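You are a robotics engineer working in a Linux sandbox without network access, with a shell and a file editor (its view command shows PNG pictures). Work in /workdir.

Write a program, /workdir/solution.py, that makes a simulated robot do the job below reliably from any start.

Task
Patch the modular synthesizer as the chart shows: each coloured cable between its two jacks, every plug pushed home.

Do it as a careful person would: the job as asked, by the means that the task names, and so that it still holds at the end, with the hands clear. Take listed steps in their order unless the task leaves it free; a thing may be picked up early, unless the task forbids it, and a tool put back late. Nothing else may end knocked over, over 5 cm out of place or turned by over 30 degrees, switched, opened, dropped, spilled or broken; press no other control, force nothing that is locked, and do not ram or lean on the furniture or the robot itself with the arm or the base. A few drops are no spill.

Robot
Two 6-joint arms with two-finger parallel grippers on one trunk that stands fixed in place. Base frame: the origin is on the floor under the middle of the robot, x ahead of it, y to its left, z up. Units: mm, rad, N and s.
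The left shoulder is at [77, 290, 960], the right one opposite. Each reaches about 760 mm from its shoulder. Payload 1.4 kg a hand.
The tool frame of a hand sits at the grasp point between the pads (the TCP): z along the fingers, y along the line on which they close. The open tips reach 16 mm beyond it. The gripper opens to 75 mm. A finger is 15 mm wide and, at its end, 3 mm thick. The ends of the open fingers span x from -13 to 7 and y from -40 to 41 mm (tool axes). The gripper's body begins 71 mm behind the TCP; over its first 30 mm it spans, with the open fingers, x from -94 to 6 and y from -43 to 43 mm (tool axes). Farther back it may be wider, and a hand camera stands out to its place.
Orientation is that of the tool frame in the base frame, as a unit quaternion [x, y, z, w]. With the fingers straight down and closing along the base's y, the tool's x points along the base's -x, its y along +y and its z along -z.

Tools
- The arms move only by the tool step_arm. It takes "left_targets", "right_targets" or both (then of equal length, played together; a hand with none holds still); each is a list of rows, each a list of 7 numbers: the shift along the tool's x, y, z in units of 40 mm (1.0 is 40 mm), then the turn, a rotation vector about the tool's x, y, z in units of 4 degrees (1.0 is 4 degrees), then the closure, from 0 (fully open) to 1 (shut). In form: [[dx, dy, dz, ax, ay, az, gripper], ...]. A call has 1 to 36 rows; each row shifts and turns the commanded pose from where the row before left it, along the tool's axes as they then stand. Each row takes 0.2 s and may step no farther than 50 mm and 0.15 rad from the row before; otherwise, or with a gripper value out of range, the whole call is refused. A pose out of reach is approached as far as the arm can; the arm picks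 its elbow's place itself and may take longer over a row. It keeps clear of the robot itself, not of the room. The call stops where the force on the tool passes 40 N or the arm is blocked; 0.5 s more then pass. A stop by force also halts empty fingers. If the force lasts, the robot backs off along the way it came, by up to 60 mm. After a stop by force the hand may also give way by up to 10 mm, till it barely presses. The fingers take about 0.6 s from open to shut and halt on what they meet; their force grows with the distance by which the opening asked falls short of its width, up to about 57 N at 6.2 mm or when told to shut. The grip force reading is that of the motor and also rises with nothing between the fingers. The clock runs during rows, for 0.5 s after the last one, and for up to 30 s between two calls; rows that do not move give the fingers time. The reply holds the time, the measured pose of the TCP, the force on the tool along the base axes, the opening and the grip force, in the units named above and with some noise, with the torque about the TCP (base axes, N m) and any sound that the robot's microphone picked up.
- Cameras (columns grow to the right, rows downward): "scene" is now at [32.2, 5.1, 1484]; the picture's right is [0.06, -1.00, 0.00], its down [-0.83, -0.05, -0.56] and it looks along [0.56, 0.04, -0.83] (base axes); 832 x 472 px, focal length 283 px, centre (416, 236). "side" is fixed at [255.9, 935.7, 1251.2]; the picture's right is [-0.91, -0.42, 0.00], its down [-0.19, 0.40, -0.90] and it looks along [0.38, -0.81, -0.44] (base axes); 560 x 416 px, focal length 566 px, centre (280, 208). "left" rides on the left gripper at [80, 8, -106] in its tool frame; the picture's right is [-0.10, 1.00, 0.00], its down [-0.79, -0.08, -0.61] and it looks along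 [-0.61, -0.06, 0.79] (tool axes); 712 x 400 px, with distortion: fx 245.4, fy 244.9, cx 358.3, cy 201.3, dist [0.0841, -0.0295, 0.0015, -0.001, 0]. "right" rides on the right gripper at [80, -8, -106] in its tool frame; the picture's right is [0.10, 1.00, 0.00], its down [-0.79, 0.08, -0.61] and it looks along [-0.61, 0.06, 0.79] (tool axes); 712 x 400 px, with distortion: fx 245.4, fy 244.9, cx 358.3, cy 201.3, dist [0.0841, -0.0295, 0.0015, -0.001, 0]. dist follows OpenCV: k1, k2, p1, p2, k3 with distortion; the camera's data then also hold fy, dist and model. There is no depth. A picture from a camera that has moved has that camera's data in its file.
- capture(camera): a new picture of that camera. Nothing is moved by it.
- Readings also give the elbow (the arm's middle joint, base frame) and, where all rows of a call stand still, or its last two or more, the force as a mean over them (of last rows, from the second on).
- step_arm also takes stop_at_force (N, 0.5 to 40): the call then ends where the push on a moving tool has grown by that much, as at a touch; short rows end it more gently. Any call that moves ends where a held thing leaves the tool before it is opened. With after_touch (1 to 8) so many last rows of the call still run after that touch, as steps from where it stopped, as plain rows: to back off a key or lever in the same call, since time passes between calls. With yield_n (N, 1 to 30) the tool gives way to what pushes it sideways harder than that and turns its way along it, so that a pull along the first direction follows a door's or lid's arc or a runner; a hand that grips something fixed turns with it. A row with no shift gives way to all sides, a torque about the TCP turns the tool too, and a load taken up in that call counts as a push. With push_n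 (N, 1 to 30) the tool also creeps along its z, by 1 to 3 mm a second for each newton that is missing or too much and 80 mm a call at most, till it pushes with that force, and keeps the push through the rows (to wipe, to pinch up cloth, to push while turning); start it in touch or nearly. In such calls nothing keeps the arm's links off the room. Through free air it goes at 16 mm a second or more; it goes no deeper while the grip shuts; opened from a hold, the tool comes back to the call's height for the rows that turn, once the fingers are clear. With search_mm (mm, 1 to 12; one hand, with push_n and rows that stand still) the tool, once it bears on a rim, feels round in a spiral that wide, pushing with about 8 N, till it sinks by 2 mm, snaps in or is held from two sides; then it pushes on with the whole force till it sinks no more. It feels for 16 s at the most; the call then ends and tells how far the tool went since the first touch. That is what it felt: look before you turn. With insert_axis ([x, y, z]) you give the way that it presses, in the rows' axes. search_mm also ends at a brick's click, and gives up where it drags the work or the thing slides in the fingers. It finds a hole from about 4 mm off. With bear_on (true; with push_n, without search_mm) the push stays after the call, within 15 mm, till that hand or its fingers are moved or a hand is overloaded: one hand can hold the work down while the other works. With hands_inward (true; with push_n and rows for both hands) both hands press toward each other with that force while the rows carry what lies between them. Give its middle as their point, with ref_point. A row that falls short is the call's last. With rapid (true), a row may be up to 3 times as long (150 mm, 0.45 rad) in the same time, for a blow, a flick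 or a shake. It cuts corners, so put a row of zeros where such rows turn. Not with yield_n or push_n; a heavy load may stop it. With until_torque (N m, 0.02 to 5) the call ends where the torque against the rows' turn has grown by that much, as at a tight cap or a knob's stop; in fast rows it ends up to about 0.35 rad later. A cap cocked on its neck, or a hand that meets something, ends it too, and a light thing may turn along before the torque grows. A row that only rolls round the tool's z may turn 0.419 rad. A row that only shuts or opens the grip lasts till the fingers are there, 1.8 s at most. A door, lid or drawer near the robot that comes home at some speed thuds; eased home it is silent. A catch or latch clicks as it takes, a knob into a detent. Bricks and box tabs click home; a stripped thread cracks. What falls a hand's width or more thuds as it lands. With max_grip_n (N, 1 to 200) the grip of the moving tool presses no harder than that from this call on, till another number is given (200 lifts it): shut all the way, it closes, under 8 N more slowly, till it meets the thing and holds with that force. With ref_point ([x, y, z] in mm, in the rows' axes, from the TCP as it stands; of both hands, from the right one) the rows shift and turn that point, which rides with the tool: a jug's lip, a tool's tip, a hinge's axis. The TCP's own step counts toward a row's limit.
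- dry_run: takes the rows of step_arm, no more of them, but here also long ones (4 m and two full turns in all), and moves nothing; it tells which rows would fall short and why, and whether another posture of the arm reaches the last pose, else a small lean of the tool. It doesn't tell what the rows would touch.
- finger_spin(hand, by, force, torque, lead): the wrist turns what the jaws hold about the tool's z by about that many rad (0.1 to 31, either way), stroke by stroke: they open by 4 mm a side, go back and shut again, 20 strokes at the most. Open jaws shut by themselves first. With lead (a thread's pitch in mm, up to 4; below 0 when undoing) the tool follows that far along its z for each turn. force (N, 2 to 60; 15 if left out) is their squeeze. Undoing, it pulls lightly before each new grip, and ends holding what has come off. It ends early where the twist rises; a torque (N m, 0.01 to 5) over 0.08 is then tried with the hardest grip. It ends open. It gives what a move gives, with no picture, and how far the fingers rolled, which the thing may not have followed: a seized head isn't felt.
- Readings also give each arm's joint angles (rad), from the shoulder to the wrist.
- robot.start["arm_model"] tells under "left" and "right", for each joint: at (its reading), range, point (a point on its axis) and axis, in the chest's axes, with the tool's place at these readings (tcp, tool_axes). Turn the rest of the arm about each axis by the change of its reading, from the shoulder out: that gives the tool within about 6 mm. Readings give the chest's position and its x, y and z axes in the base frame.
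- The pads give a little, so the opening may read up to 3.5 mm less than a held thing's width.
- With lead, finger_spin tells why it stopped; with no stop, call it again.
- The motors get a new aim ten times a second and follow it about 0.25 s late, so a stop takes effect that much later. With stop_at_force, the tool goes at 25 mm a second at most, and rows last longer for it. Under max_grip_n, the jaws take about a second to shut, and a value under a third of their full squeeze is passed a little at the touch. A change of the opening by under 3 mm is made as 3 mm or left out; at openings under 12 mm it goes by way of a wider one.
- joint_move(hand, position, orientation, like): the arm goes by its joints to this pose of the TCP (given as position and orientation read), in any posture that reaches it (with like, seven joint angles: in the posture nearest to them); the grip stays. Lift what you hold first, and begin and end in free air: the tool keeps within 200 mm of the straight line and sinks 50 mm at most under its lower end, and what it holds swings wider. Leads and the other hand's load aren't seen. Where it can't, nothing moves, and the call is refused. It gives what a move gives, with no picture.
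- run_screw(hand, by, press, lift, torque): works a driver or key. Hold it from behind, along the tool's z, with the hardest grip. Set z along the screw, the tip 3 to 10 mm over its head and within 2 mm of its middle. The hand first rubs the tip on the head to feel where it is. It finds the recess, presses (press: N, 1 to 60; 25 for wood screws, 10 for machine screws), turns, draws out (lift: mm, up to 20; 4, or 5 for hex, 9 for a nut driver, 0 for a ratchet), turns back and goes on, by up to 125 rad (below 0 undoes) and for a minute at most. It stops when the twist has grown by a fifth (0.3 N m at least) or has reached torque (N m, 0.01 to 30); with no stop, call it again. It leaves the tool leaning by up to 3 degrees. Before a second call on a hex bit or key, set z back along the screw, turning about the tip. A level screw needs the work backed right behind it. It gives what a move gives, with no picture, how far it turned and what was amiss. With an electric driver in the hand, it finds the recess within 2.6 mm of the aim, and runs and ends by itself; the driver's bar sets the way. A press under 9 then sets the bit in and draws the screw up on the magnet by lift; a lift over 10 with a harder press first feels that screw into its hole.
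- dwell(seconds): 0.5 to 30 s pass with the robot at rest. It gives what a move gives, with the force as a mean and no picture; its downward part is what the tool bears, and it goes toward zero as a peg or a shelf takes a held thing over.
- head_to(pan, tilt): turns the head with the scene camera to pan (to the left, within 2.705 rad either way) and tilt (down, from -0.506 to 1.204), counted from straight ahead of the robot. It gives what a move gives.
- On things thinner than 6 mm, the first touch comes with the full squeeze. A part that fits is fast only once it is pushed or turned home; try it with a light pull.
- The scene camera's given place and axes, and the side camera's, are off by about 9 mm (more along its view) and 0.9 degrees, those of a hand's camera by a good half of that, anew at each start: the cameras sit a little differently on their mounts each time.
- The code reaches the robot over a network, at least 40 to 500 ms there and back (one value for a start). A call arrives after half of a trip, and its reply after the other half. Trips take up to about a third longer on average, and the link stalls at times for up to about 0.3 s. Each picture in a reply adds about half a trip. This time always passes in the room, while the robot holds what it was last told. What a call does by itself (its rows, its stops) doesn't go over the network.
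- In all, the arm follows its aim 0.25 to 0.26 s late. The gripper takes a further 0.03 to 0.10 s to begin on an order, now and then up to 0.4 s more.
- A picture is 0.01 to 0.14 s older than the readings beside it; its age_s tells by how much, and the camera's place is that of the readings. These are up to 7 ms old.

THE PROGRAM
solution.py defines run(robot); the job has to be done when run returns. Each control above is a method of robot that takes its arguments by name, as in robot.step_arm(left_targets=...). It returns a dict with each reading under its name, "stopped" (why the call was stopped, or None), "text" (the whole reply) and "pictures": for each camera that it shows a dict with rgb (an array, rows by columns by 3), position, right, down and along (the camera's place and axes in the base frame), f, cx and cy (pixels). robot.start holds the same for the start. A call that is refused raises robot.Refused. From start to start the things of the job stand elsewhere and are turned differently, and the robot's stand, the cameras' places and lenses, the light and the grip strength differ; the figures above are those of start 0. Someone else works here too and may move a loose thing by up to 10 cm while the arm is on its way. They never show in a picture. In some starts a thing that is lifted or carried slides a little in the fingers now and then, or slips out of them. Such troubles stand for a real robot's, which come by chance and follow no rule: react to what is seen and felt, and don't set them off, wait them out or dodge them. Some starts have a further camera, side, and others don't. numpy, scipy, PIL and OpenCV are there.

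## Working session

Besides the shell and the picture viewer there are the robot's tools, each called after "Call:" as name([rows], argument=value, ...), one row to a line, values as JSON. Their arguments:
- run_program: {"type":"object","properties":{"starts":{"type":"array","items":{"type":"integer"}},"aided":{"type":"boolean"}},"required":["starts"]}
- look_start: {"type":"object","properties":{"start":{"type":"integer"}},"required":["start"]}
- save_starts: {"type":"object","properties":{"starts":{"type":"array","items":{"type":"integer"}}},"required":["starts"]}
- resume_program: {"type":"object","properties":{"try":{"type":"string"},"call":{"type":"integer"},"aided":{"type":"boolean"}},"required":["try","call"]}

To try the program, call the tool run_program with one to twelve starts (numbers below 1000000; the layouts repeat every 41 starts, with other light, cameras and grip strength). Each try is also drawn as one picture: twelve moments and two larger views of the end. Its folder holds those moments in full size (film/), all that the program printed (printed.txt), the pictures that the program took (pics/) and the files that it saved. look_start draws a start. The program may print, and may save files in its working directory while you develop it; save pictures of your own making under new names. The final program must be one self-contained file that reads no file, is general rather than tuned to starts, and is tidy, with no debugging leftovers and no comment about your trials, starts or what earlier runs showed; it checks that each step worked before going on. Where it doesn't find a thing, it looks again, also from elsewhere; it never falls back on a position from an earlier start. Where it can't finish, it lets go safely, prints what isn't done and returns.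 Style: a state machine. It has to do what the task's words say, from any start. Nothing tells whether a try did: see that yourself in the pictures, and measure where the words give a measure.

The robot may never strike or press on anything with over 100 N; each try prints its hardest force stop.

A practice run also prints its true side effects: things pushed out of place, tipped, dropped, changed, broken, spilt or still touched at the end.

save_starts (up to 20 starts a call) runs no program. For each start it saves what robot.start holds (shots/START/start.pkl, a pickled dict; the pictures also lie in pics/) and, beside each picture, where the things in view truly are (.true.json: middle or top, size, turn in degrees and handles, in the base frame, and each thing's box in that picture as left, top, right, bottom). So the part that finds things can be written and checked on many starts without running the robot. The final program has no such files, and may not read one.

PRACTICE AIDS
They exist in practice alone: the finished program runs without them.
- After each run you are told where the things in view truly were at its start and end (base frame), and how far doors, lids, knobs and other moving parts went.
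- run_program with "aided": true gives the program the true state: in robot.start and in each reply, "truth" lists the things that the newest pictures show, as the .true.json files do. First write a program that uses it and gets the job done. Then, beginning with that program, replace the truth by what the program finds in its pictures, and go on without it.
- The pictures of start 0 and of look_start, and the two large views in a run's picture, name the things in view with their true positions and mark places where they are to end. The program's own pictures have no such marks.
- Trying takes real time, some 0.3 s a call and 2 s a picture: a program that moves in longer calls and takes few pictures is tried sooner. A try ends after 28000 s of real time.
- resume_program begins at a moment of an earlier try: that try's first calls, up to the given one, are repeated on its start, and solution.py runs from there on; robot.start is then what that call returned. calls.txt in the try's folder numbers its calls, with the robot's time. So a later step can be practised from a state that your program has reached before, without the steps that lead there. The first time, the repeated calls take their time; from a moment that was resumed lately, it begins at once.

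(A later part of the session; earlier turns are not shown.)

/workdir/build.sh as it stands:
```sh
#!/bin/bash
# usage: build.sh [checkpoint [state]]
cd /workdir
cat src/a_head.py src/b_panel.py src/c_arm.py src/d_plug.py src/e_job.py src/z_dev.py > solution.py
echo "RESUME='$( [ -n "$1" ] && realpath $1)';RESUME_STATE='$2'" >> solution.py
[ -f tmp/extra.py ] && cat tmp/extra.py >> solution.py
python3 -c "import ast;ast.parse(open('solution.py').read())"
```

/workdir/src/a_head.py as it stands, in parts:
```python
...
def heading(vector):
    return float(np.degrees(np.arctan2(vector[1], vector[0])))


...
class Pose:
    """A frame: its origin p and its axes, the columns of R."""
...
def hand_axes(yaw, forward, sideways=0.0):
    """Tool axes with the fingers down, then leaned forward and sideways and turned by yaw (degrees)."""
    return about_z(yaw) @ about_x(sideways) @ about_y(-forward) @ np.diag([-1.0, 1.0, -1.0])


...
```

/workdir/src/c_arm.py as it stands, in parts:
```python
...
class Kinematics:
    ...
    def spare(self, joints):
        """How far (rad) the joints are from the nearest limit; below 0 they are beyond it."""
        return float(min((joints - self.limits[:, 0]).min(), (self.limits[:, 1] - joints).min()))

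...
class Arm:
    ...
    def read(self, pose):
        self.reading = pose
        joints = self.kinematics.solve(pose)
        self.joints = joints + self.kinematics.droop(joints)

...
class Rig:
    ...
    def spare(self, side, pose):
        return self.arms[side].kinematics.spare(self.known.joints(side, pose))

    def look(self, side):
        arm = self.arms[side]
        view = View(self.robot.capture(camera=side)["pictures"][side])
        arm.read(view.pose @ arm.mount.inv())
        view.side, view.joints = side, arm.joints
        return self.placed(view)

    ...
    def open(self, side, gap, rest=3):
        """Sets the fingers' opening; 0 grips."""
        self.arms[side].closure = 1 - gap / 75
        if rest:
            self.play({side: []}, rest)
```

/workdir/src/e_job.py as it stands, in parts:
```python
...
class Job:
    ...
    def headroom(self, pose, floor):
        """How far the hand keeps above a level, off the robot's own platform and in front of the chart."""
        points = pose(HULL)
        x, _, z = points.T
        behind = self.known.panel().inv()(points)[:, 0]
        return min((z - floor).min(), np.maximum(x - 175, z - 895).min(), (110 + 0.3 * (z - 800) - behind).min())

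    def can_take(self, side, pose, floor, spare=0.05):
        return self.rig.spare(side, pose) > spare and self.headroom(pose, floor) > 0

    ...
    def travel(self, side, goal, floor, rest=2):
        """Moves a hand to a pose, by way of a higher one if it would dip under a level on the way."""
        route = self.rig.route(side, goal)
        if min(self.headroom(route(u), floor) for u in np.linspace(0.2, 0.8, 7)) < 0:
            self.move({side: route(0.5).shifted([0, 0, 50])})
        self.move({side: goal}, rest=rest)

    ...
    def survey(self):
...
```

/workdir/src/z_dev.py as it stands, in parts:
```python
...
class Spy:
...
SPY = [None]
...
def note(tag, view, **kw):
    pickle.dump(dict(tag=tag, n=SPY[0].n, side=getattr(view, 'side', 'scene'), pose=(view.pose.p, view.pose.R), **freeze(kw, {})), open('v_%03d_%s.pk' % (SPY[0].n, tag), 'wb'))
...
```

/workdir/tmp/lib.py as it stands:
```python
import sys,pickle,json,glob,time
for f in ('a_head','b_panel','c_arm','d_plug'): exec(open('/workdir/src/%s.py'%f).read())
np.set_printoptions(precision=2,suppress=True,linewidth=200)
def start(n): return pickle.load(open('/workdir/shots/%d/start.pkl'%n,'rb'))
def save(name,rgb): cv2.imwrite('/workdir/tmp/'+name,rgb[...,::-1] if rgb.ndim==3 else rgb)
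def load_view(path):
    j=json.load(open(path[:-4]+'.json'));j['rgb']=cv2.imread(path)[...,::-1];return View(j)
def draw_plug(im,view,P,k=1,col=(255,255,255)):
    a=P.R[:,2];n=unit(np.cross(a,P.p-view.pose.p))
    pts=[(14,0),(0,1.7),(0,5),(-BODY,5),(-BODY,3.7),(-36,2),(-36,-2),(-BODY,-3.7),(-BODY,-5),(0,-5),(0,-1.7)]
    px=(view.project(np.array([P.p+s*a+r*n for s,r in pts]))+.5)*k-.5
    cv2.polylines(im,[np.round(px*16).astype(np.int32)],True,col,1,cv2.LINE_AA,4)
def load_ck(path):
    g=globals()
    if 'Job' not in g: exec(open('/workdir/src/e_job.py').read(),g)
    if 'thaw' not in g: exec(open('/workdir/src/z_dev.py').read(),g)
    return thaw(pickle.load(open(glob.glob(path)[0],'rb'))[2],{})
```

View /workdir/tmp/a.png

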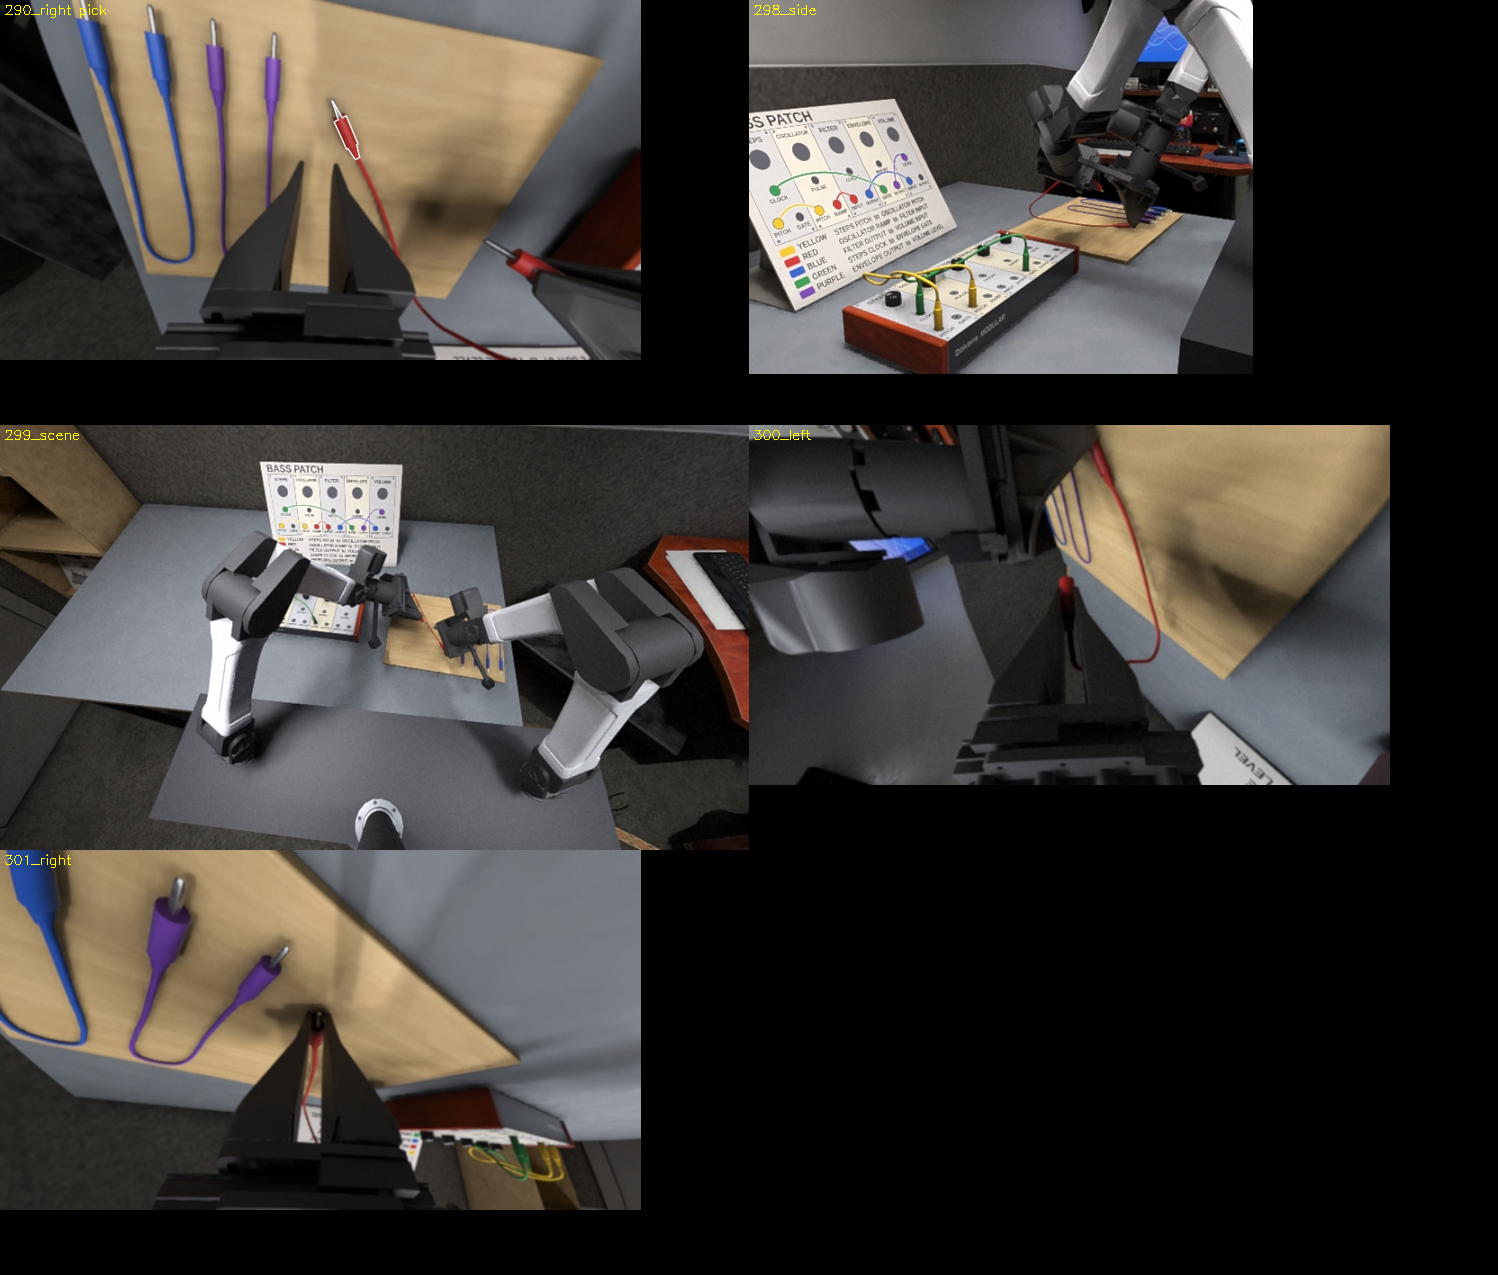

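```bash
cd /workdir && python3 -c "
import json;T=json.load(open('shots/3/pics/000_scene.true.json'));print(json.dumps(T)[:1500])"
```

```text
{"time_s": 0.0, "things": [{"name": "yellow synth cable", "centre": [476.0, -87.0, 751.0], "corners": [[549.0, -106.0, 751.0], [551.0, -80.0, 751.0], [389.0, -63.0, 754.0], [387.0, -99.0, 754.0]], "top_z": 754.0, "box": [460, 194, 480, 246]}, {"name": "yellow mini plug", "centre": [367.0, -61.0, 754.0], "size": [10.0, 10.0, 50.0], "yaw": -94.0, "tilt": 90, "foot_top_z": [749.0, 759.0], "box": [457, 244, 462, 261]}, {"name": "yellow mini plug", "centre": [364.0, -97.0, 754.0], "size": [10.0, 10.0, 50.0], "yaw": -94.0, "tilt": 90, "foot_top_z": [749.0, 759.0], "box": [471, 246, 476, 263]}, {"name": "red synth cable", "centre": [471.0, -157.0, 751.0], "corners": [[544.0, -176.0, 751.0], [546.0, -149.0, 751.0], [384.0, -133.0, 754.0], [382.0, -169.0, 754.0]], "top_z": 754.0, "box": [486, 198, 504, 250]}, {"name": "red mini plug", "centre": [361.0, -131.0, 754.0], "size": [10.0, 10.0, 50.0], "yaw": -94.0, "tilt": 90, "foot_top_z": [749.0, 759.0], "box": [484, 248, 489, 265]}, {"name": "red mini plug", "centre": [359.0, -167.0, 754.0], "size": [10.0, 10.0, 50.0], "yaw": -94.0, "tilt": 90, "foot_top_z": [749.0, 759.0], "box": [498, 250, 503, 268]}, {"name": "blue synth cable", "centre": [461.0, -297.0, 751.0], "corners": [[534.0, -315.0, 751.0], [536.0, -289.0, 751.0], [374.0, -273.0, 754.0], [372.0, -308.0, 754.0]], "top_z": 754.0, "box": [539, 204, 557, 258]}, {"name": "blue mini plug", "centre": [351.0, -271.0, 754.0], "size": [10.0, 10.0, 50.0], "yaw": -94.0, "tilt": 90, "foot_t
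```

```bash
cd /workdir && python3 -c "
import json;T=json.load(open('shots/3/pics/000_scene.true.json'))['things'];print([t for t in T if 'plug' not in t['name'] and 'cable' not in t['name']])"
```

```text
[{'name': 'modular gain knob', 'centre': [499.0, 143.0, 796.0], 'handles': [[499.0, 143.0, 797.0]], 'moves': 'turns', 'axis': [0.0, 0.0, -1.0], 'pivot': [499.0, 143.0, 789.0], 'now': 218.0, 'shut_open': [0.0, 270.0]}]
```

```bash
cd /workdir && cat > tmp/extra.py <<'E'
def run(robot):
    spy = SPY[0] = Spy(robot); job = Job(spy); job.survey()
    panel = job.known.panel(); pickle.dump((panel.p, panel.R), open('panel.pk', 'wb'))
    yaw = heading(panel.R[:, 0])
    pose = Pose(panel([-40, 0, 150]), hand_axes(yaw, 85))
    print(job.rig.spare('left', pose), job.headroom(pose, 800))
    if job.can_take('left', pose, 800):
        job.travel('left', pose, 800); v = job.rig.look('left'); note('chart', v)
E
./build.sh
```

```text
(no output)
```

Call:
run_program(starts=[1,2,5,7,11,14,17,23,26,29,32,37], aided=true)

```text
start 1: the program ran to its end; ended at 9 s after 4 calls; force stops 0; side effects: none; picture: runs/022_start1/film.png
truly, at the start (base frame, mm): yellow synth cable middle [545.0, -34.0, 751.0]; yellow mini plug middle [434.0, -22.0, 754.0], turned -87.0 degrees; yellow mini plug middle [435.0, -58.0, 754.0], turned -87.0 degrees; red synth cable middle [549.0, -104.0, 751.0]; red mini plug middle [437.0, -92.0, 754.0], turned -87.0 degrees; red mini plug middle [439.0, -128.0, 754.0], turned -87.0 degrees; blue synth cable middle [556.0, -244.0, 751.0]; blue mini plug middle [444.0, -232.0, 754.0], turned -87.0 degrees; blue mini plug middle [446.0, -268.0, 754.0], turned -87.0 degrees; green synth cable middle [542.0, 35.0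, 751.0]; green mini plug middle [430.0, 48.0, 754.0], turned -87.0 degrees; green mini plug middle [432.0, 12.0, 754.0], turned -87.0 degrees; purple synth cable middle [552.0, -174.0, 751.0]; purple mini plug middle [441.0, -162.0, 754.0], turned -87.0 degrees; purple mini plug middle [442.0, -198.0, 754.0], turned -87.0 degrees; modular gain knob middle [504.0, 155.0, 796.0], turned to 218.0 degrees (shut 0.0, open 270.0)
truly, at the end (base frame, mm): yellow synth cable middle [545.0, -34.0, 751.0]; yellow mini plug middle [434.0, -22.0, 754.0], turned -87.0 degrees; yellow mini plug middle [435.0, -58.0, 754.0], turned -87.0 degrees; red synth cable middle [549.0, -104.0, 751.0]; red mini plug middle [437.0, -92.0, 754.0], turned -87.0 degrees; red mini plug middle [439.0, -128.0, 754.0], turned -87.0 degrees; blue synth cable middle [556.0, -244.0, 751.0]; blue mini plug middle [444.0, -232.0, 754.0], turned -87.0 degrees; blue mini plug middle [446.0, -268.0, 754.0], turned -87.0 degrees; green synth cable middle [542.0, 35.0, 751.0]; green mini plug middle [430.0, 48.0, 754.0], turned -87.0 degrees; green mini plug middle [432.0, 12.0, 754.0], turned -87.0 degrees; purple synth cable middle [552.0, -174.0, 751.0]; purple mini plug middle [441.0, -162.0, 754.0], turned -87.0 degrees; purple mini plug middle [442.0, -198.0, 754.0], turned -87.0 degrees; modular cutoff knob middle [538.0, 283.0, 796.0], turned to 144.0 degrees (shut 0.0, open 270.0)
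truly, parts that move: modular gain knob turns from 0 (shut) to 270 (open) degrees: 218 at the start, 218 to 218 on the way, 218 at the end; modular cutoff knob turns from 0 (shut) to 270 (open) degrees: 144 at the start, 144 to 144 on the way, 144 at the end
[2 t3 w4] [509.97 277.55 788.  ] -16.0 0.9012975692749023
0.34163344350801395 43.111325673224314

start 2: the program ran to its end; ended at 9 s after 4 calls; force stops 0; side effects: none; picture: runs/022_start2/film.png
truly, at the start (base frame, mm): yellow synth cable middle [510.0, 16.0, 751.0]; yellow mini plug middle [399.0, 34.0, 754.0], turned -90.0 degrees; yellow mini plug middle [399.0, -2.0, 754.0], turned -90.0 degrees; red synth cable middle [509.0, -54.0, 751.0]; red mini plug middle [399.0, -36.0, 754.0], turned -90.0 degrees; red mini plug middle [398.0, -72.0, 754.0], turned -90.0 degrees; blue synth cable middle [509.0, -194.0, 751.0]; blue mini plug middle [398.0, -176.0, 754.0], turned -90.0 degrees; blue mini plug middle [398.0, -212.0, 754.0], turned -90.0 degrees; green synth cable middle [510.0, 86.0, 751.0]; green mini plug middle [399.0, 104.0, 754.0], turned -90.0 degrees; green mini plug middle [399.0, 68.0, 754.0], turned -90.0 degrees; purple synth cable middle [509.0, -124.0, 751.0]; purple mini plug middle [398.0, -106.0, 754.0], turned -90.0 degrees; purple mini plug middle [398.0, -142.0, 754.0], turned -90.0 degrees; modular gain knob middle [510.0, 242.0, 796.0], turned to 218.0 degrees (shut 0.0, open 270.0)
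truly, at the end (base frame, mm): yellow synth cable middle [510.0, 16.0, 751.0]; yellow mini plug middle [399.0, 34.0, 754.0], turned -90.0 degrees; yellow mini plug middle [399.0, -2.0, 754.0], turned -90.0 degrees; red synth cable middle [509.0, -54.0, 751.0]; red mini plug middle [399.0, -36.0, 754.0], turned -90.0 degrees; red mini plug middle [398.0, -72.0, 754.0], turned -90.0 degrees; blue synth cable middle [509.0, -194.0, 751.0]; blue mini plug middle [398.0, -176.0, 754.0], turned -90.0 degrees; blue mini plug middle [398.0, -212.0, 754.0], turned -90.0 degrees; green synth cable middle [510.0, 86.0, 751.0]; green mini plug middle [399.0, 104.0, 754.0], turned -90.0 degrees; green mini plug middle [399.0, 68.0, 754.0], turned -90.0 degrees; purple synth cable middle [509.0, -124.0, 751.0]; purple mini plug middle [398.0, -106.0, 754.0], turned -90.0 degrees; purple mini plug middle [398.0, -142.0, 754.0], turned -90.0 degrees; modular cutoff knob middle [505.0, 374.0, 796.0], turned to 144.0 degrees (shut 0.0, open 270.0)
truly, parts that move: modular gain knob turns from 0 (shut) to 270 (open) degrees: 218 at the start, 218 to 218 on the way, 218 at the end; modular tune knob turns from 0 (shut) to 270 (open) degrees: 107 at the start, 107 to 107 on the way, 107 at the end; modular cutoff knob turns from 0 (shut) to 270 (open) degrees: 144 at the start, 144 to 144 on the way, 144 at the end
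[2 t3 w3] [455.66 393.53 788.  ] 2.0 0.7890877723693848
0.16449298664595347 43.111325673224314

start 5: the program ran to its end; ended at 10 s after 4 calls; force stops 0; side effects: none; picture: runs/022_start5/film.png
truly, at the start (base frame, mm): yellow synth cable middle [593.0, -23.0, 751.0]; yellow mini plug middle [481.0, -8.0, 754.0], turned -89.0 degrees; yellow mini plug middle [482.0, -44.0, 754.0], turned -89.0 degrees; red synth cable middle [594.0, -93.0, 751.0]; red mini plug middle [483.0, -78.0, 754.0], turned -89.0 degrees; red mini plug middle [484.0, -114.0, 754.0], turned -89.0 degrees; blue synth cable middle [597.0, -233.0, 751.0]; blue mini plug middle [486.0, -218.0, 754.0], turned -89.0 degrees; blue mini plug middle [487.0, -254.0, 754.0], turned -89.0 degrees; green synth cable middle [591.0, 47.0, 751.0]; green mini plug middle [480.0, 62.0, 754.0], turned -89.0 degrees; green mini plug middle [481.0, 26.0, 754.0], turned -89.0 degrees; purple synth cable middle [596.0, -163.0, 751.0]; purple mini plug middle [484.0, -148.0, 754.0], turned -89.0 degrees; purple mini plug middle [485.0, -184.0, 754.0], turned -89.0 degrees; modular gain knob middle [502.0, 158.0, 796.0], turned to 218.0 degrees (shut 0.0, open 270.0)
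truly, at the end (base frame, mm): yellow synth cable middle [593.0, -23.0, 751.0]; yellow mini plug middle [481.0, -8.0, 754.0], turned -89.0 degrees; yellow mini plug middle [482.0, -44.0, 754.0], turned -89.0 degrees; red synth cable middle [594.0, -93.0, 751.0]; red mini plug middle [483.0, -78.0, 754.0], turned -89.0 degrees; red mini plug middle [484.0, -114.0, 754.0], turned -89.0 degrees; blue synth cable middle [597.0, -233.0, 751.0]; blue mini plug middle [486.0, -218.0, 754.0], turned -89.0 degrees; blue mini plug middle [487.0, -254.0, 754.0], turned -89.0 degrees; green synth cable middle [591.0, 47.0, 751.0]; green mini plug middle [480.0, 62.0, 754.0], turned -89.0 degrees; green mini plug middle [481.0, 26.0, 754.0], turned -89.0 degrees; purple synth cable middle [596.0, -163.0, 751.0]; purple mini plug middle [484.0, -148.0, 754.0], turned -89.0 degrees; purple mini plug middle [485.0, -184.0, 754.0], turned -89.0 degrees; modular cutoff knob middle [548.0, 282.0, 796.0], turned to 144.0 degrees (shut 0.0, open 270.0)
truly, parts that move: modular gain knob turns from 0 (shut) to 270 (open) degrees: 218 at the start, 218 to 218 on the way, 218 at the end; modular cutoff knob turns from 0 (shut) to 270 (open) degrees: 144 at the start, 144 to 144 on the way, 144 at the end
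[2 t3 w3] [522.43 280.46 788.  ] -20.0 0.8357448577880859
0.36993234544718345 43.111325673224314

start 7: the program ran to its end; ended at 10 s after 4 calls; force stops 0; side effects: none; picture: runs/022_start7/film.png
truly, at the start (base frame, mm): yellow synth cable middle [489.0, 53.0, 751.0]; yellow mini plug middle [378.0, 70.0, 754.0], turned -89.0 degrees; yellow mini plug middle [378.0, 34.0, 754.0], turned -89.0 degrees; red synth cable middle [490.0, -17.0, 751.0]; red mini plug middle [378.0, 0.0, 754.0], turned -89.0 degrees; red mini plug middle [379.0, -36.0, 754.0], turned -89.0 degrees; blue synth cable middle [491.0, -157.0, 751.0]; blue mini plug middle [380.0, -140.0, 754.0], turned -89.0 degrees; blue mini plug middle [380.0, -176.0, 754.0], turned -89.0 degrees; green synth cable middle [488.0, 123.0, 751.0]; green mini plug middle [377.0, 140.0, 754.0], turned -89.0 degrees; green mini plug middle [377.0, 104.0, 754.0], turned -89.0 degrees; purple synth cable middle [490.0, -87.0, 751.0]; purple mini plug middle [379.0, -70.0, 754.0], turned -89.0 degrees; purple mini plug middle [380.0, -106.0, 754.0], turned -89.0 degrees; cable board middle [463.0, -17.0, 744.0], turned -89.0 degrees
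truly, at the end (base frame, mm): yellow synth cable middle [489.0, 53.0, 751.0]; yellow mini plug middle [378.0, 70.0, 754.0], turned -89.0 degrees; yellow mini plug middle [378.0, 34.0, 754.0], turned -89.0 degrees; red synth cable middle [490.0, -17.0, 751.0]; red mini plug middle [378.0, 0.0, 754.0], turned -89.0 degrees; red mini plug middle [379.0, -36.0, 754.0], turned -89.0 degrees; blue synth cable middle [491.0, -157.0, 751.0]; blue mini plug middle [380.0, -140.0, 754.0], turned -89.0 degrees; blue mini plug middle [380.0, -176.0, 754.0], turned -89.0 degrees; green synth cable middle [488.0, 123.0, 751.0]; green mini plug middle [377.0, 140.0, 754.0], turned -89.0 degrees; green mini plug middle [377.0, 104.0, 754.0], turned -89.0 degrees; purple synth cable middle [490.0, -87.0, 751.0]; purple mini plug middle [379.0, -70.0, 754.0], turned -89.0 degrees; purple mini plug middle [380.0, -106.0, 754.0], turned -89.0 degrees; modular cutoff knob middle [525.0, 377.0, 796.0], turned to 144.0 degrees (shut 0.0, open 270.0)
truly, parts that move: modular tempo knob turns from 0 (shut) to 270 (open) degrees: 70 at the start, 70 to 70 on the way, 70 at the end; modular cutoff knob turns from 0 (shut) to 270 (open) degrees: 144 at the start, 144 to 144 on the way, 144 at the end
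[2 t3 w3] [475.54 379.92 788.  ] 10.0 0.8694563508033752
0.19827220988973426 43.111325673224314

start 11: the program ran to its end; ended at 10 s after 4 calls; force stops 0; side effects: none; picture: runs/022_start11/film.png
truly, at the start (base frame, mm): yellow synth cable middle [520.0, 16.0, 751.0]; yellow mini plug middle [408.0, 28.0, 754.0], turned -87.0 degrees; yellow mini plug middle [410.0, -8.0, 754.0], turned -87.0 degrees; red synth cable middle [523.0, -54.0, 751.0]; red mini plug middle [412.0, -42.0, 754.0], turned -87.0 degrees; red mini plug middle [413.0, -78.0, 754.0], turned -87.0 degrees; blue synth cable middle [530.0, -194.0, 751.0]; blue mini plug middle [418.0, -182.0, 754.0], turned -87.0 degrees; blue mini plug middle [420.0, -217.0, 754.0], turned -87.0 degrees; green synth cable middle [517.0, 85.0, 751.0]; green mini plug middle [405.0, 98.0, 754.0], turned -87.0 degrees; green mini plug middle [407.0, 62.0, 754.0], turned -87.0 degrees; purple synth cable middle [527.0, -124.0, 751.0]; purple mini plug middle [415.0, -112.0, 754.0], turned -87.0 degrees; purple mini plug middle [417.0, -148.0, 754.0], turned -87.0 degrees; cable board middle [496.0, -56.0, 744.0], turned -87.0 degrees
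truly, at the end (base frame, mm): yellow synth cable middle [520.0, 16.0, 751.0]; yellow mini plug middle [408.0, 28.0, 754.0], turned -87.0 degrees; yellow mini plug middle [410.0, -8.0, 754.0], turned -87.0 degrees; red synth cable middle [523.0, -54.0, 751.0]; red mini plug middle [412.0, -42.0, 754.0], turned -87.0 degrees; red mini plug middle [413.0, -78.0, 754.0], turned -87.0 degrees; blue synth cable middle [530.0, -194.0, 751.0]; blue mini plug middle [418.0, -182.0, 754.0], turned -87.0 degrees; blue mini plug middle [420.0, -217.0, 754.0], turned -87.0 degrees; green synth cable middle [517.0, 85.0, 751.0]; green mini plug middle [405.0, 98.0, 754.0], turned -87.0 degrees; green mini plug middle [407.0, 62.0, 754.0], turned -87.0 degrees; purple synth cable middle [527.0, -124.0, 751.0]; purple mini plug middle [415.0, -112.0, 754.0], turned -87.0 degrees; purple mini plug middle [417.0, -148.0, 754.0], turned -87.0 degrees; modular cutoff knob middle [616.0, 341.0, 796.0], turned to 144.0 degrees (shut 0.0, open 270.0)
truly, parts that move: modular tempo knob turns from 0 (shut) to 270 (open) degrees: 70 at the start, 70 to 70 on the way, 70 at the end; modular cutoff knob turns from 0 (shut) to 270 (open) degrees: 144 at the start, 144 to 144 on the way, 144 at the end
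[2 t3 w3] [614.48 353.19 788.  ] 4.0 0.5692046284675598
0.47002478402172176 43.111325673224314

start 14: the program ran to its end; ended at 10 s after 4 calls; force stops 0; side effects: none; picture: runs/022_start14/film.png
truly, at the start (base frame, mm): yellow synth cable middle [596.0, -34.0, 751.0]; yellow mini plug middle [487.0, -7.0, 754.0], turned -94.0 degrees; yellow mini plug middle [484.0, -43.0, 754.0], turned -94.0 degrees; red synth cable middle [591.0, -103.0, 751.0]; red mini plug middle [482.0, -77.0, 754.0], turned -94.0 degrees; red mini plug middle [479.0, -113.0, 754.0], turned -94.0 degrees; blue synth cable middle [580.0, -243.0, 751.0]; blue mini plug middle [471.0, -217.0, 754.0], turned -94.0 degrees; blue mini plug middle [468.0, -252.0, 754.0], turned -94.0 degrees; green synth cable middle [602.0, 36.0, 751.0]; green mini plug middle [492.0, 63.0, 754.0], turned -94.0 degrees; green mini plug middle [490.0, 27.0, 754.0], turned -94.0 degrees; purple synth cable middle [585.0, -173.0, 751.0]; purple mini plug middle [476.0, -147.0, 754.0], turned -94.0 degrees; purple mini plug middle [473.0, -183.0, 754.0], turned -94.0 degrees; modular gain knob middle [541.0, 161.0, 796.0], turned to 218.0 degrees (shut 0.0, open 270.0)
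truly, at the end (base frame, mm): yellow synth cable middle [596.0, -34.0, 751.0]; yellow mini plug middle [487.0, -7.0, 754.0], turned -94.0 degrees; yellow mini plug middle [484.0, -43.0, 754.0], turned -94.0 degrees; red synth cable middle [591.0, -103.0, 751.0]; red mini plug middle [482.0, -77.0, 754.0], turned -94.0 degrees; red mini plug middle [479.0, -113.0, 754.0], turned -94.0 degrees; blue synth cable middle [580.0, -243.0, 751.0]; blue mini plug middle [471.0, -217.0, 754.0], turned -94.0 degrees; blue mini plug middle [468.0, -252.0, 754.0], turned -94.0 degrees; green synth cable middle [602.0, 36.0, 751.0]; green mini plug middle [492.0, 63.0, 754.0], turned -94.0 degrees; green mini plug middle [490.0, 27.0, 754.0], turned -94.0 degrees; purple synth cable middle [585.0, -173.0, 751.0]; purple mini plug middle [476.0, -147.0, 754.0], turned -94.0 degrees; purple mini plug middle [473.0, -183.0, 754.0], turned -94.0 degrees; modular cutoff knob middle [561.0, 291.0, 796.0], turned to 144.0 degrees (shut 0.0, open 270.0)
truly, parts that move: modular gain knob turns from 0 (shut) to 270 (open) degrees: 218 at the start, 218 to 218 on the way, 218 at the end; modular tempo knob turns from 0 (shut) to 270 (open) degrees: 70 at the start, 70 to 70 on the way, 70 at the end; modular cutoff knob turns from 0 (shut) to 270 (open) degrees: 144 at the start, 144 to 144 on the way, 144 at the end
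[2 t3 w3] [541.66 296.96 788.  ] -8.0 0.8820849657058716
0.3601318482813174 43.111325673224314

start 17: the program ran to its end; ended at 9 s after 4 calls; force stops 0; side effects: none; picture: runs/022_start17/film.png
truly, at the start (base frame, mm): yellow synth cable middle [584.0, -25.0, 751.0]; yellow mini plug middle [472.0, -16.0, 754.0], turned -85.0 degrees; yellow mini plug middle [475.0, -52.0, 754.0], turned -85.0 degrees; red synth cable middle [589.0, -94.0, 751.0]; red mini plug middle [477.0, -86.0, 754.0], turned -85.0 degrees; red mini plug middle [480.0, -121.0, 754.0], turned -85.0 degrees; blue synth cable middle [601.0, -234.0, 751.0]; blue mini plug middle [489.0, -225.0, 754.0], turned -85.0 degrees; blue mini plug middle [492.0, -261.0, 754.0], turned -85.0 degrees; green synth cable middle [578.0, 45.0, 751.0]; green mini plug middle [466.0, 54.0, 754.0], turned -85.0 degrees; green mini plug middle [469.0, 18.0, 754.0], turned -85.0 degrees; purple synth cable middle [595.0, -164.0, 751.0]; purple mini plug middle [483.0, -155.0, 754.0], turned -85.0 degrees; purple mini plug middle [486.0, -191.0, 754.0], turned -85.0 degrees; modular gain knob middle [588.0, 150.0, 796.0], turned to 218.0 degrees (shut 0.0, open 270.0)
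truly, at the end (base frame, mm): yellow synth cable middle [584.0, -25.0, 751.0]; yellow mini plug middle [472.0, -16.0, 754.0], turned -85.0 degrees; yellow mini plug middle [475.0, -52.0, 754.0], turned -85.0 degrees; red synth cable middle [589.0, -94.0, 751.0]; red mini plug middle [477.0, -86.0, 754.0], turned -85.0 degrees; red mini plug middle [480.0, -121.0, 754.0], turned -85.0 degrees; blue synth cable middle [601.0, -234.0, 751.0]; blue mini plug middle [489.0, -225.0, 754.0], turned -85.0 degrees; blue mini plug middle [492.0, -261.0, 754.0], turned -85.0 degrees; green synth cable middle [578.0, 45.0, 751.0]; green mini plug middle [466.0, 54.0, 754.0], turned -85.0 degrees; green mini plug middle [469.0, 18.0, 754.0], turned -85.0 degrees; purple synth cable middle [595.0, -164.0, 751.0]; purple mini plug middle [483.0, -155.0, 754.0], turned -85.0 degrees; purple mini plug middle [486.0, -191.0, 754.0], turned -85.0 degrees; modular cutoff knob middle [585.0, 281.0, 796.0], turned to 144.0 degrees (shut 0.0, open 270.0)
truly, parts that move: modular gain knob turns from 0 (shut) to 270 (open) degrees: 218 at the start, 218 to 218 on the way, 218 at the end; modular tempo knob turns from 0 (shut) to 270 (open) degrees: 70 at the start, 70 to 70 on the way, 70 at the end; modular cutoff knob turns from 0 (shut) to 270 (open) degrees: 144 at the start, 144 to 144 on the way, 144 at the end
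[2 t3 w4] [554.79 276.92 788.  ] 2.0 0.9009571075439453
0.37384071392961404 43.111325673224314

start 23: the program ran to its end; ended at 9 s after 4 calls; force stops 0; side effects: none; picture: runs/022_start23/film.png
truly, at the start (base frame, mm): yellow synth cable middle [477.0, 26.0, 751.0]; yellow mini plug middle [372.0, 67.0, 754.0], turned -102.0 degrees; yellow mini plug middle [365.0, 31.0, 754.0], turned -102.0 degrees; red synth cable middle [463.0, -42.0, 751.0]; red mini plug middle [358.0, -2.0, 754.0], turned -102.0 degrees; red mini plug middle [351.0, -37.0, 754.0], turned -102.0 degrees; blue synth cable middle [435.0, -179.0, 751.0]; blue mini plug middle [330.0, -139.0, 754.0], turned -102.0 degrees; blue mini plug middle [322.0, -174.0, 754.0], turned -102.0 degrees; green synth cable middle [492.0, 95.0, 751.0]; green mini plug middle [387.0, 135.0, 754.0], turned -102.0 degrees; green mini plug middle [379.0, 100.0, 754.0], turned -102.0 degrees; purple synth cable middle [449.0, -111.0, 751.0]; purple mini plug middle [344.0, -71.0, 754.0], turned -102.0 degrees; purple mini plug middle [337.0, -106.0, 754.0], turned -102.0 degrees; cable board middle [437.0, -37.0, 744.0], turned -102.0 degrees
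truly, at the end (base frame, mm): yellow synth cable middle [477.0, 26.0, 751.0]; yellow mini plug middle [372.0, 67.0, 754.0], turned -102.0 degrees; yellow mini plug middle [365.0, 31.0, 754.0], turned -102.0 degrees; red synth cable middle [463.0, -42.0, 751.0]; red mini plug middle [358.0, -2.0, 754.0], turned -102.0 degrees; red mini plug middle [351.0, -37.0, 754.0], turned -102.0 degrees; blue synth cable middle [435.0, -179.0, 751.0]; blue mini plug middle [330.0, -139.0, 754.0], turned -102.0 degrees; blue mini plug middle [322.0, -174.0, 754.0], turned -102.0 degrees; green synth cable middle [492.0, 95.0, 751.0]; green mini plug middle [387.0, 135.0, 754.0], turned -102.0 degrees; green mini plug middle [379.0, 100.0, 754.0], turned -102.0 degrees; purple synth cable middle [449.0, -111.0, 751.0]; purple mini plug middle [344.0, -71.0, 754.0], turned -102.0 degrees; purple mini plug middle [337.0, -106.0, 754.0], turned -102.0 degrees; modular cutoff knob middle [568.0, 375.0, 796.0], turned to 144.0 degrees (shut 0.0, open 270.0)
truly, parts that move: modular cutoff knob turns from 0 (shut) to 270 (open) degrees: 144 at the start, 144 to 144 on the way, 144 at the end
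[2 t3 w3] [558.97 372.12 788.  ] 2.0 0.6792405843734741
0.38927711295149625 43.111325673224314

start 26: the program ran to its end; ended at 9 s after 4 calls; force stops 0; side effects: none; picture: runs/022_start26/film.png
truly, at the start (base frame, mm): yellow synth cable middle [494.0, -80.0, 751.0]; yellow mini plug middle [383.0, -66.0, 754.0], turned -88.0 degrees; yellow mini plug middle [384.0, -102.0, 754.0], turned -88.0 degrees; red synth cable middle [497.0, -149.0, 751.0]; red mini plug middle [385.0, -136.0, 754.0], turned -88.0 degrees; red mini plug middle [386.0, -172.0, 754.0], turned -88.0 degrees; blue synth cable middle [502.0, -289.0, 751.0]; blue mini plug middle [390.0, -276.0, 754.0], turned -88.0 degrees; blue mini plug middle [392.0, -311.0, 754.0], turned -88.0 degrees; green synth cable middle [492.0, -10.0, 751.0]; green mini plug middle [380.0, 4.0, 754.0], turned -88.0 degrees; green mini plug middle [381.0, -32.0, 754.0], turned -88.0 degrees; purple synth cable middle [499.0, -220.0, 751.0]; purple mini plug middle [388.0, -206.0, 754.0], turned -88.0 degrees; purple mini plug middle [389.0, -242.0, 754.0], turned -88.0 degrees; cable board middle [470.0, -151.0, 744.0], turned -88.0 degrees
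truly, at the end (base frame, mm): yellow synth cable middle [494.0, -80.0, 751.0]; yellow mini plug middle [383.0, -66.0, 754.0], turned -88.0 degrees; yellow mini plug middle [384.0, -102.0, 754.0], turned -88.0 degrees; red synth cable middle [497.0, -149.0, 751.0]; red mini plug middle [385.0, -136.0, 754.0], turned -88.0 degrees; red mini plug middle [386.0, -172.0, 754.0], turned -88.0 degrees; blue synth cable middle [502.0, -289.0, 751.0]; blue mini plug middle [390.0, -276.0, 754.0], turned -88.0 degrees; blue mini plug middle [392.0, -311.0, 754.0], turned -88.0 degrees; green synth cable middle [492.0, -10.0, 751.0]; green mini plug middle [380.0, 4.0, 754.0], turned -88.0 degrees; green mini plug middle [381.0, -32.0, 754.0], turned -88.0 degrees; purple synth cable middle [499.0, -220.0, 751.0]; purple mini plug middle [388.0, -206.0, 754.0], turned -88.0 degrees; purple mini plug middle [389.0, -242.0, 754.0], turned -88.0 degrees; modular cutoff knob middle [529.0, 279.0, 796.0], turned to 144.0 degrees (shut 0.0, open 270.0)
truly, parts that move: modular tempo knob turns from 0 (shut) to 270 (open) degrees: 70 at the start, 70 to 70 on the way, 70 at the end; modular cutoff knob turns from 0 (shut) to 270 (open) degrees: 144 at the start, 144 to 144 on the way, 144 at the end
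[2 t3 w4] [511.97 285.43 788.  ] 2.0 0.8442439436912537
0.3136600452373237 43.111325673224314

start 29: the program ran to its end; ended at 9 s after 4 calls; force stops 0; side effects: none; picture: runs/022_start29/film.png
truly, at the start (base frame, mm): yellow synth cable middle [587.0, -28.0, 751.0]; yellow mini plug middle [476.0, -10.0, 754.0], turned -90.0 degrees; yellow mini plug middle [476.0, -46.0, 754.0], turned -90.0 degrees; red synth cable middle [587.0, -98.0, 751.0]; red mini plug middle [476.0, -80.0, 754.0], turned -90.0 degrees; red mini plug middle [476.0, -116.0, 754.0], turned -90.0 degrees; blue synth cable middle [587.0, -238.0, 751.0]; blue mini plug middle [476.0, -220.0, 754.0], turned -90.0 degrees; blue mini plug middle [476.0, -256.0, 754.0], turned -90.0 degrees; green synth cable middle [587.0, 42.0, 751.0]; green mini plug middle [476.0, 60.0, 754.0], turned -90.0 degrees; green mini plug middle [476.0, 24.0, 754.0], turned -90.0 degrees; purple synth cable middle [587.0, -168.0, 751.0]; purple mini plug middle [476.0, -150.0, 754.0], turned -90.0 degrees; purple mini plug middle [476.0, -186.0, 754.0], turned -90.0 degrees; modular gain knob middle [601.0, 154.0, 796.0], turned to 218.0 degrees (shut 0.0, open 270.0)
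truly, at the end (base frame, mm): yellow synth cable middle [587.0, -28.0, 751.0]; yellow mini plug middle [476.0, -10.0, 754.0], turned -90.0 degrees; yellow mini plug middle [476.0, -46.0, 754.0], turned -90.0 degrees; red synth cable middle [587.0, -98.0, 751.0]; red mini plug middle [476.0, -80.0, 754.0], turned -90.0 degrees; red mini plug middle [476.0, -116.0, 754.0], turned -90.0 degrees; blue synth cable middle [587.0, -238.0, 751.0]; blue mini plug middle [476.0, -220.0, 754.0], turned -90.0 degrees; blue mini plug middle [476.0, -256.0, 754.0], turned -90.0 degrees; green synth cable middle [587.0, 42.0, 751.0]; green mini plug middle [476.0, 60.0, 754.0], turned -90.0 degrees; green mini plug middle [476.0, 24.0, 754.0], turned -90.0 degrees; purple synth cable middle [587.0, -168.0, 751.0]; purple mini plug middle [476.0, -150.0, 754.0], turned -90.0 degrees; purple mini plug middle [476.0, -186.0, 754.0], turned -90.0 degrees; modular cutoff knob middle [589.0, 286.0, 796.0], turned to 144.0 degrees (shut 0.0, open 270.0)
truly, parts that move: modular gain knob turns from 0 (shut) to 270 (open) degrees: 218 at the start, 218 to 218 on the way, 218 at the end; modular tempo knob turns from 0 (shut) to 270 (open) degrees: 70 at the start, 70 to 70 on the way, 70 at the end; modular cutoff knob turns from 0 (shut) to 270 (open) degrees: 144 at the start, 144 to 144 on the way, 144 at the end
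[2 t3 w3] [559.51 279.17 788.  ] 4.0 0.888168454170227
0.38161299389400716 43.111325673224314

start 32: the program ran to its end; ended at 10 s after 4 calls; force stops 0; side effects: none; picture: runs/022_start32/film.png
truly, at the start (base frame, mm): yellow synth cable middle [437.0, -53.0, 751.0]; yellow mini plug middle [330.0, -19.0, 754.0], turned -98.0 degrees; yellow mini plug middle [324.0, -54.0, 754.0], turned -98.0 degrees; red synth cable middle [426.0, -122.0, 751.0]; red mini plug middle [319.0, -88.0, 754.0], turned -98.0 degrees; red mini plug middle [314.0, -123.0, 754.0], turned -98.0 degrees; blue synth cable middle [406.0, -260.0, 751.0]; blue mini plug middle [299.0, -226.0, 754.0], turned -98.0 degrees; blue mini plug middle [294.0, -262.0, 754.0], turned -98.0 degrees; green synth cable middle [447.0, 16.0, 751.0]; green mini plug middle [340.0, 51.0, 754.0], turned -98.0 degrees; green mini plug middle [335.0, 15.0, 754.0], turned -98.0 degrees; purple synth cable middle [416.0, -191.0, 751.0]; purple mini plug middle [309.0, -157.0, 754.0], turned -98.0 degrees; purple mini plug middle [304.0, -193.0, 754.0], turned -98.0 degrees; cable board middle [400.0, -118.0, 744.0], turned -98.0 degrees
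truly, at the end (base frame, mm): yellow synth cable middle [437.0, -53.0, 751.0]; yellow mini plug middle [330.0, -19.0, 754.0], turned -98.0 degrees; yellow mini plug middle [324.0, -54.0, 754.0], turned -98.0 degrees; red synth cable middle [426.0, -122.0, 751.0]; red mini plug middle [319.0, -88.0, 754.0], turned -98.0 degrees; red mini plug middle [314.0, -123.0, 754.0], turned -98.0 degrees; blue synth cable middle [406.0, -260.0, 751.0]; blue mini plug middle [299.0, -226.0, 754.0], turned -98.0 degrees; blue mini plug middle [294.0, -262.0, 754.0], turned -98.0 degrees; green synth cable middle [447.0, 16.0, 751.0]; green mini plug middle [340.0, 51.0, 754.0], turned -98.0 degrees; green mini plug middle [335.0, 15.0, 754.0], turned -98.0 degrees; purple synth cable middle [416.0, -191.0, 751.0]; purple mini plug middle [309.0, -157.0, 754.0], turned -98.0 degrees; purple mini plug middle [304.0, -193.0, 754.0], turned -98.0 degrees; modular cutoff knob middle [523.0, 276.0, 796.0], turned to 144.0 degrees (shut 0.0, open 270.0)
truly, parts that move: modular tempo knob turns from 0 (shut) to 270 (open) degrees: 70 at the start, 70 to 70 on the way, 70 at the end; modular cutoff knob turns from 0 (shut) to 270 (open) degrees: 144 at the start, 144 to 144 on the way, 144 at the end
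[2 t3 w4] [526.61 295.94 788.  ] 2.0 0.5262884497642517
0.3372705888489731 43.111325673224314

start 37: the program ran to its end; ended at 9 s after 4 calls; force stops 0; side effects: none; picture: runs/022_start37/film.png
truly, at the start (base frame, mm): yellow synth cable middle [501.0, 80.0, 751.0]; yellow mini plug middle [389.0, 86.0, 754.0], turned -84.0 degrees; yellow mini plug middle [393.0, 51.0, 754.0], turned -84.0 degrees; red synth cable middle [508.0, 10.0, 751.0]; red mini plug middle [396.0, 17.0, 754.0], turned -84.0 degrees; red mini plug middle [400.0, -19.0, 754.0], turned -84.0 degrees; blue synth cable middle [522.0, -129.0, 751.0]; blue mini plug middle [410.0, -122.0, 754.0], turned -84.0 degrees; blue mini plug middle [414.0, -158.0, 754.0], turned -84.0 degrees; green synth cable middle [495.0, 149.0, 751.0]; green mini plug middle [382.0, 156.0, 754.0], turned -84.0 degrees; green mini plug middle [386.0, 120.0, 754.0], turned -84.0 degrees; purple synth cable middle [515.0, -60.0, 751.0]; purple mini plug middle [403.0, -53.0, 754.0], turned -84.0 degrees; purple mini plug middle [407.0, -89.0, 754.0], turned -84.0 degrees; cable board middle [482.0, 7.0, 744.0], turned -84.0 degrees
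truly, at the end (base frame, mm): yellow synth cable middle [501.0, 80.0, 751.0]; yellow mini plug middle [389.0, 86.0, 754.0], turned -84.0 degrees; yellow mini plug middle [393.0, 51.0, 754.0], turned -84.0 degrees; red synth cable middle [508.0, 10.0, 751.0]; red mini plug middle [396.0, 17.0, 754.0], turned -84.0 degrees; red mini plug middle [400.0, -19.0, 754.0], turned -84.0 degrees; blue synth cable middle [522.0, -129.0, 751.0]; blue mini plug middle [410.0, -122.0, 754.0], turned -84.0 degrees; blue mini plug middle [414.0, -158.0, 754.0], turned -84.0 degrees; green synth cable middle [495.0, 149.0, 751.0]; green mini plug middle [382.0, 156.0, 754.0], turned -84.0 degrees; green mini plug middle [386.0, 120.0, 754.0], turned -84.0 degrees; purple synth cable middle [515.0, -60.0, 751.0]; purple mini plug middle [403.0, -53.0, 754.0], turned -84.0 degrees; purple mini plug middle [407.0, -89.0, 754.0], turned -84.0 degrees; modular cutoff knob middle [599.0, 392.0, 796.0], turned to 144.0 degrees (shut 0.0, open 270.0)
truly, parts that move: modular cutoff knob turns from 0 (shut) to 270 (open) degrees: 144 at the start, 144 to 144 on the way, 144 at the end
[2 t3 w4] [548.18 383.62 788.  ] -16.0 0.7002930641174316
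0.45641696432713896 43.111325673224314
```

```bash
cd /workdir && cat > tmp/c1.py <<'E'
exec(open('/workdir/tmp/lib.py').read())
ims=[]
for n in (11,32,23,37):
    d='runs/022_start%d/'%n
    a=load_view(d+'p_002_scene.png').rgb[20:330,100:640];b=load_view(d+'p_004_left.png').rgb
    ims.append(np.hstack([cv2.resize(a,None,fx=400/310,fy=400/310),b]))
save('a.png',cv2.resize(np.vstack(ims),None,fx=.85,fy=.85,interpolation=cv2.INTER_AREA))
E
python3 tmp/c1.py
```

```text
(no output)
```

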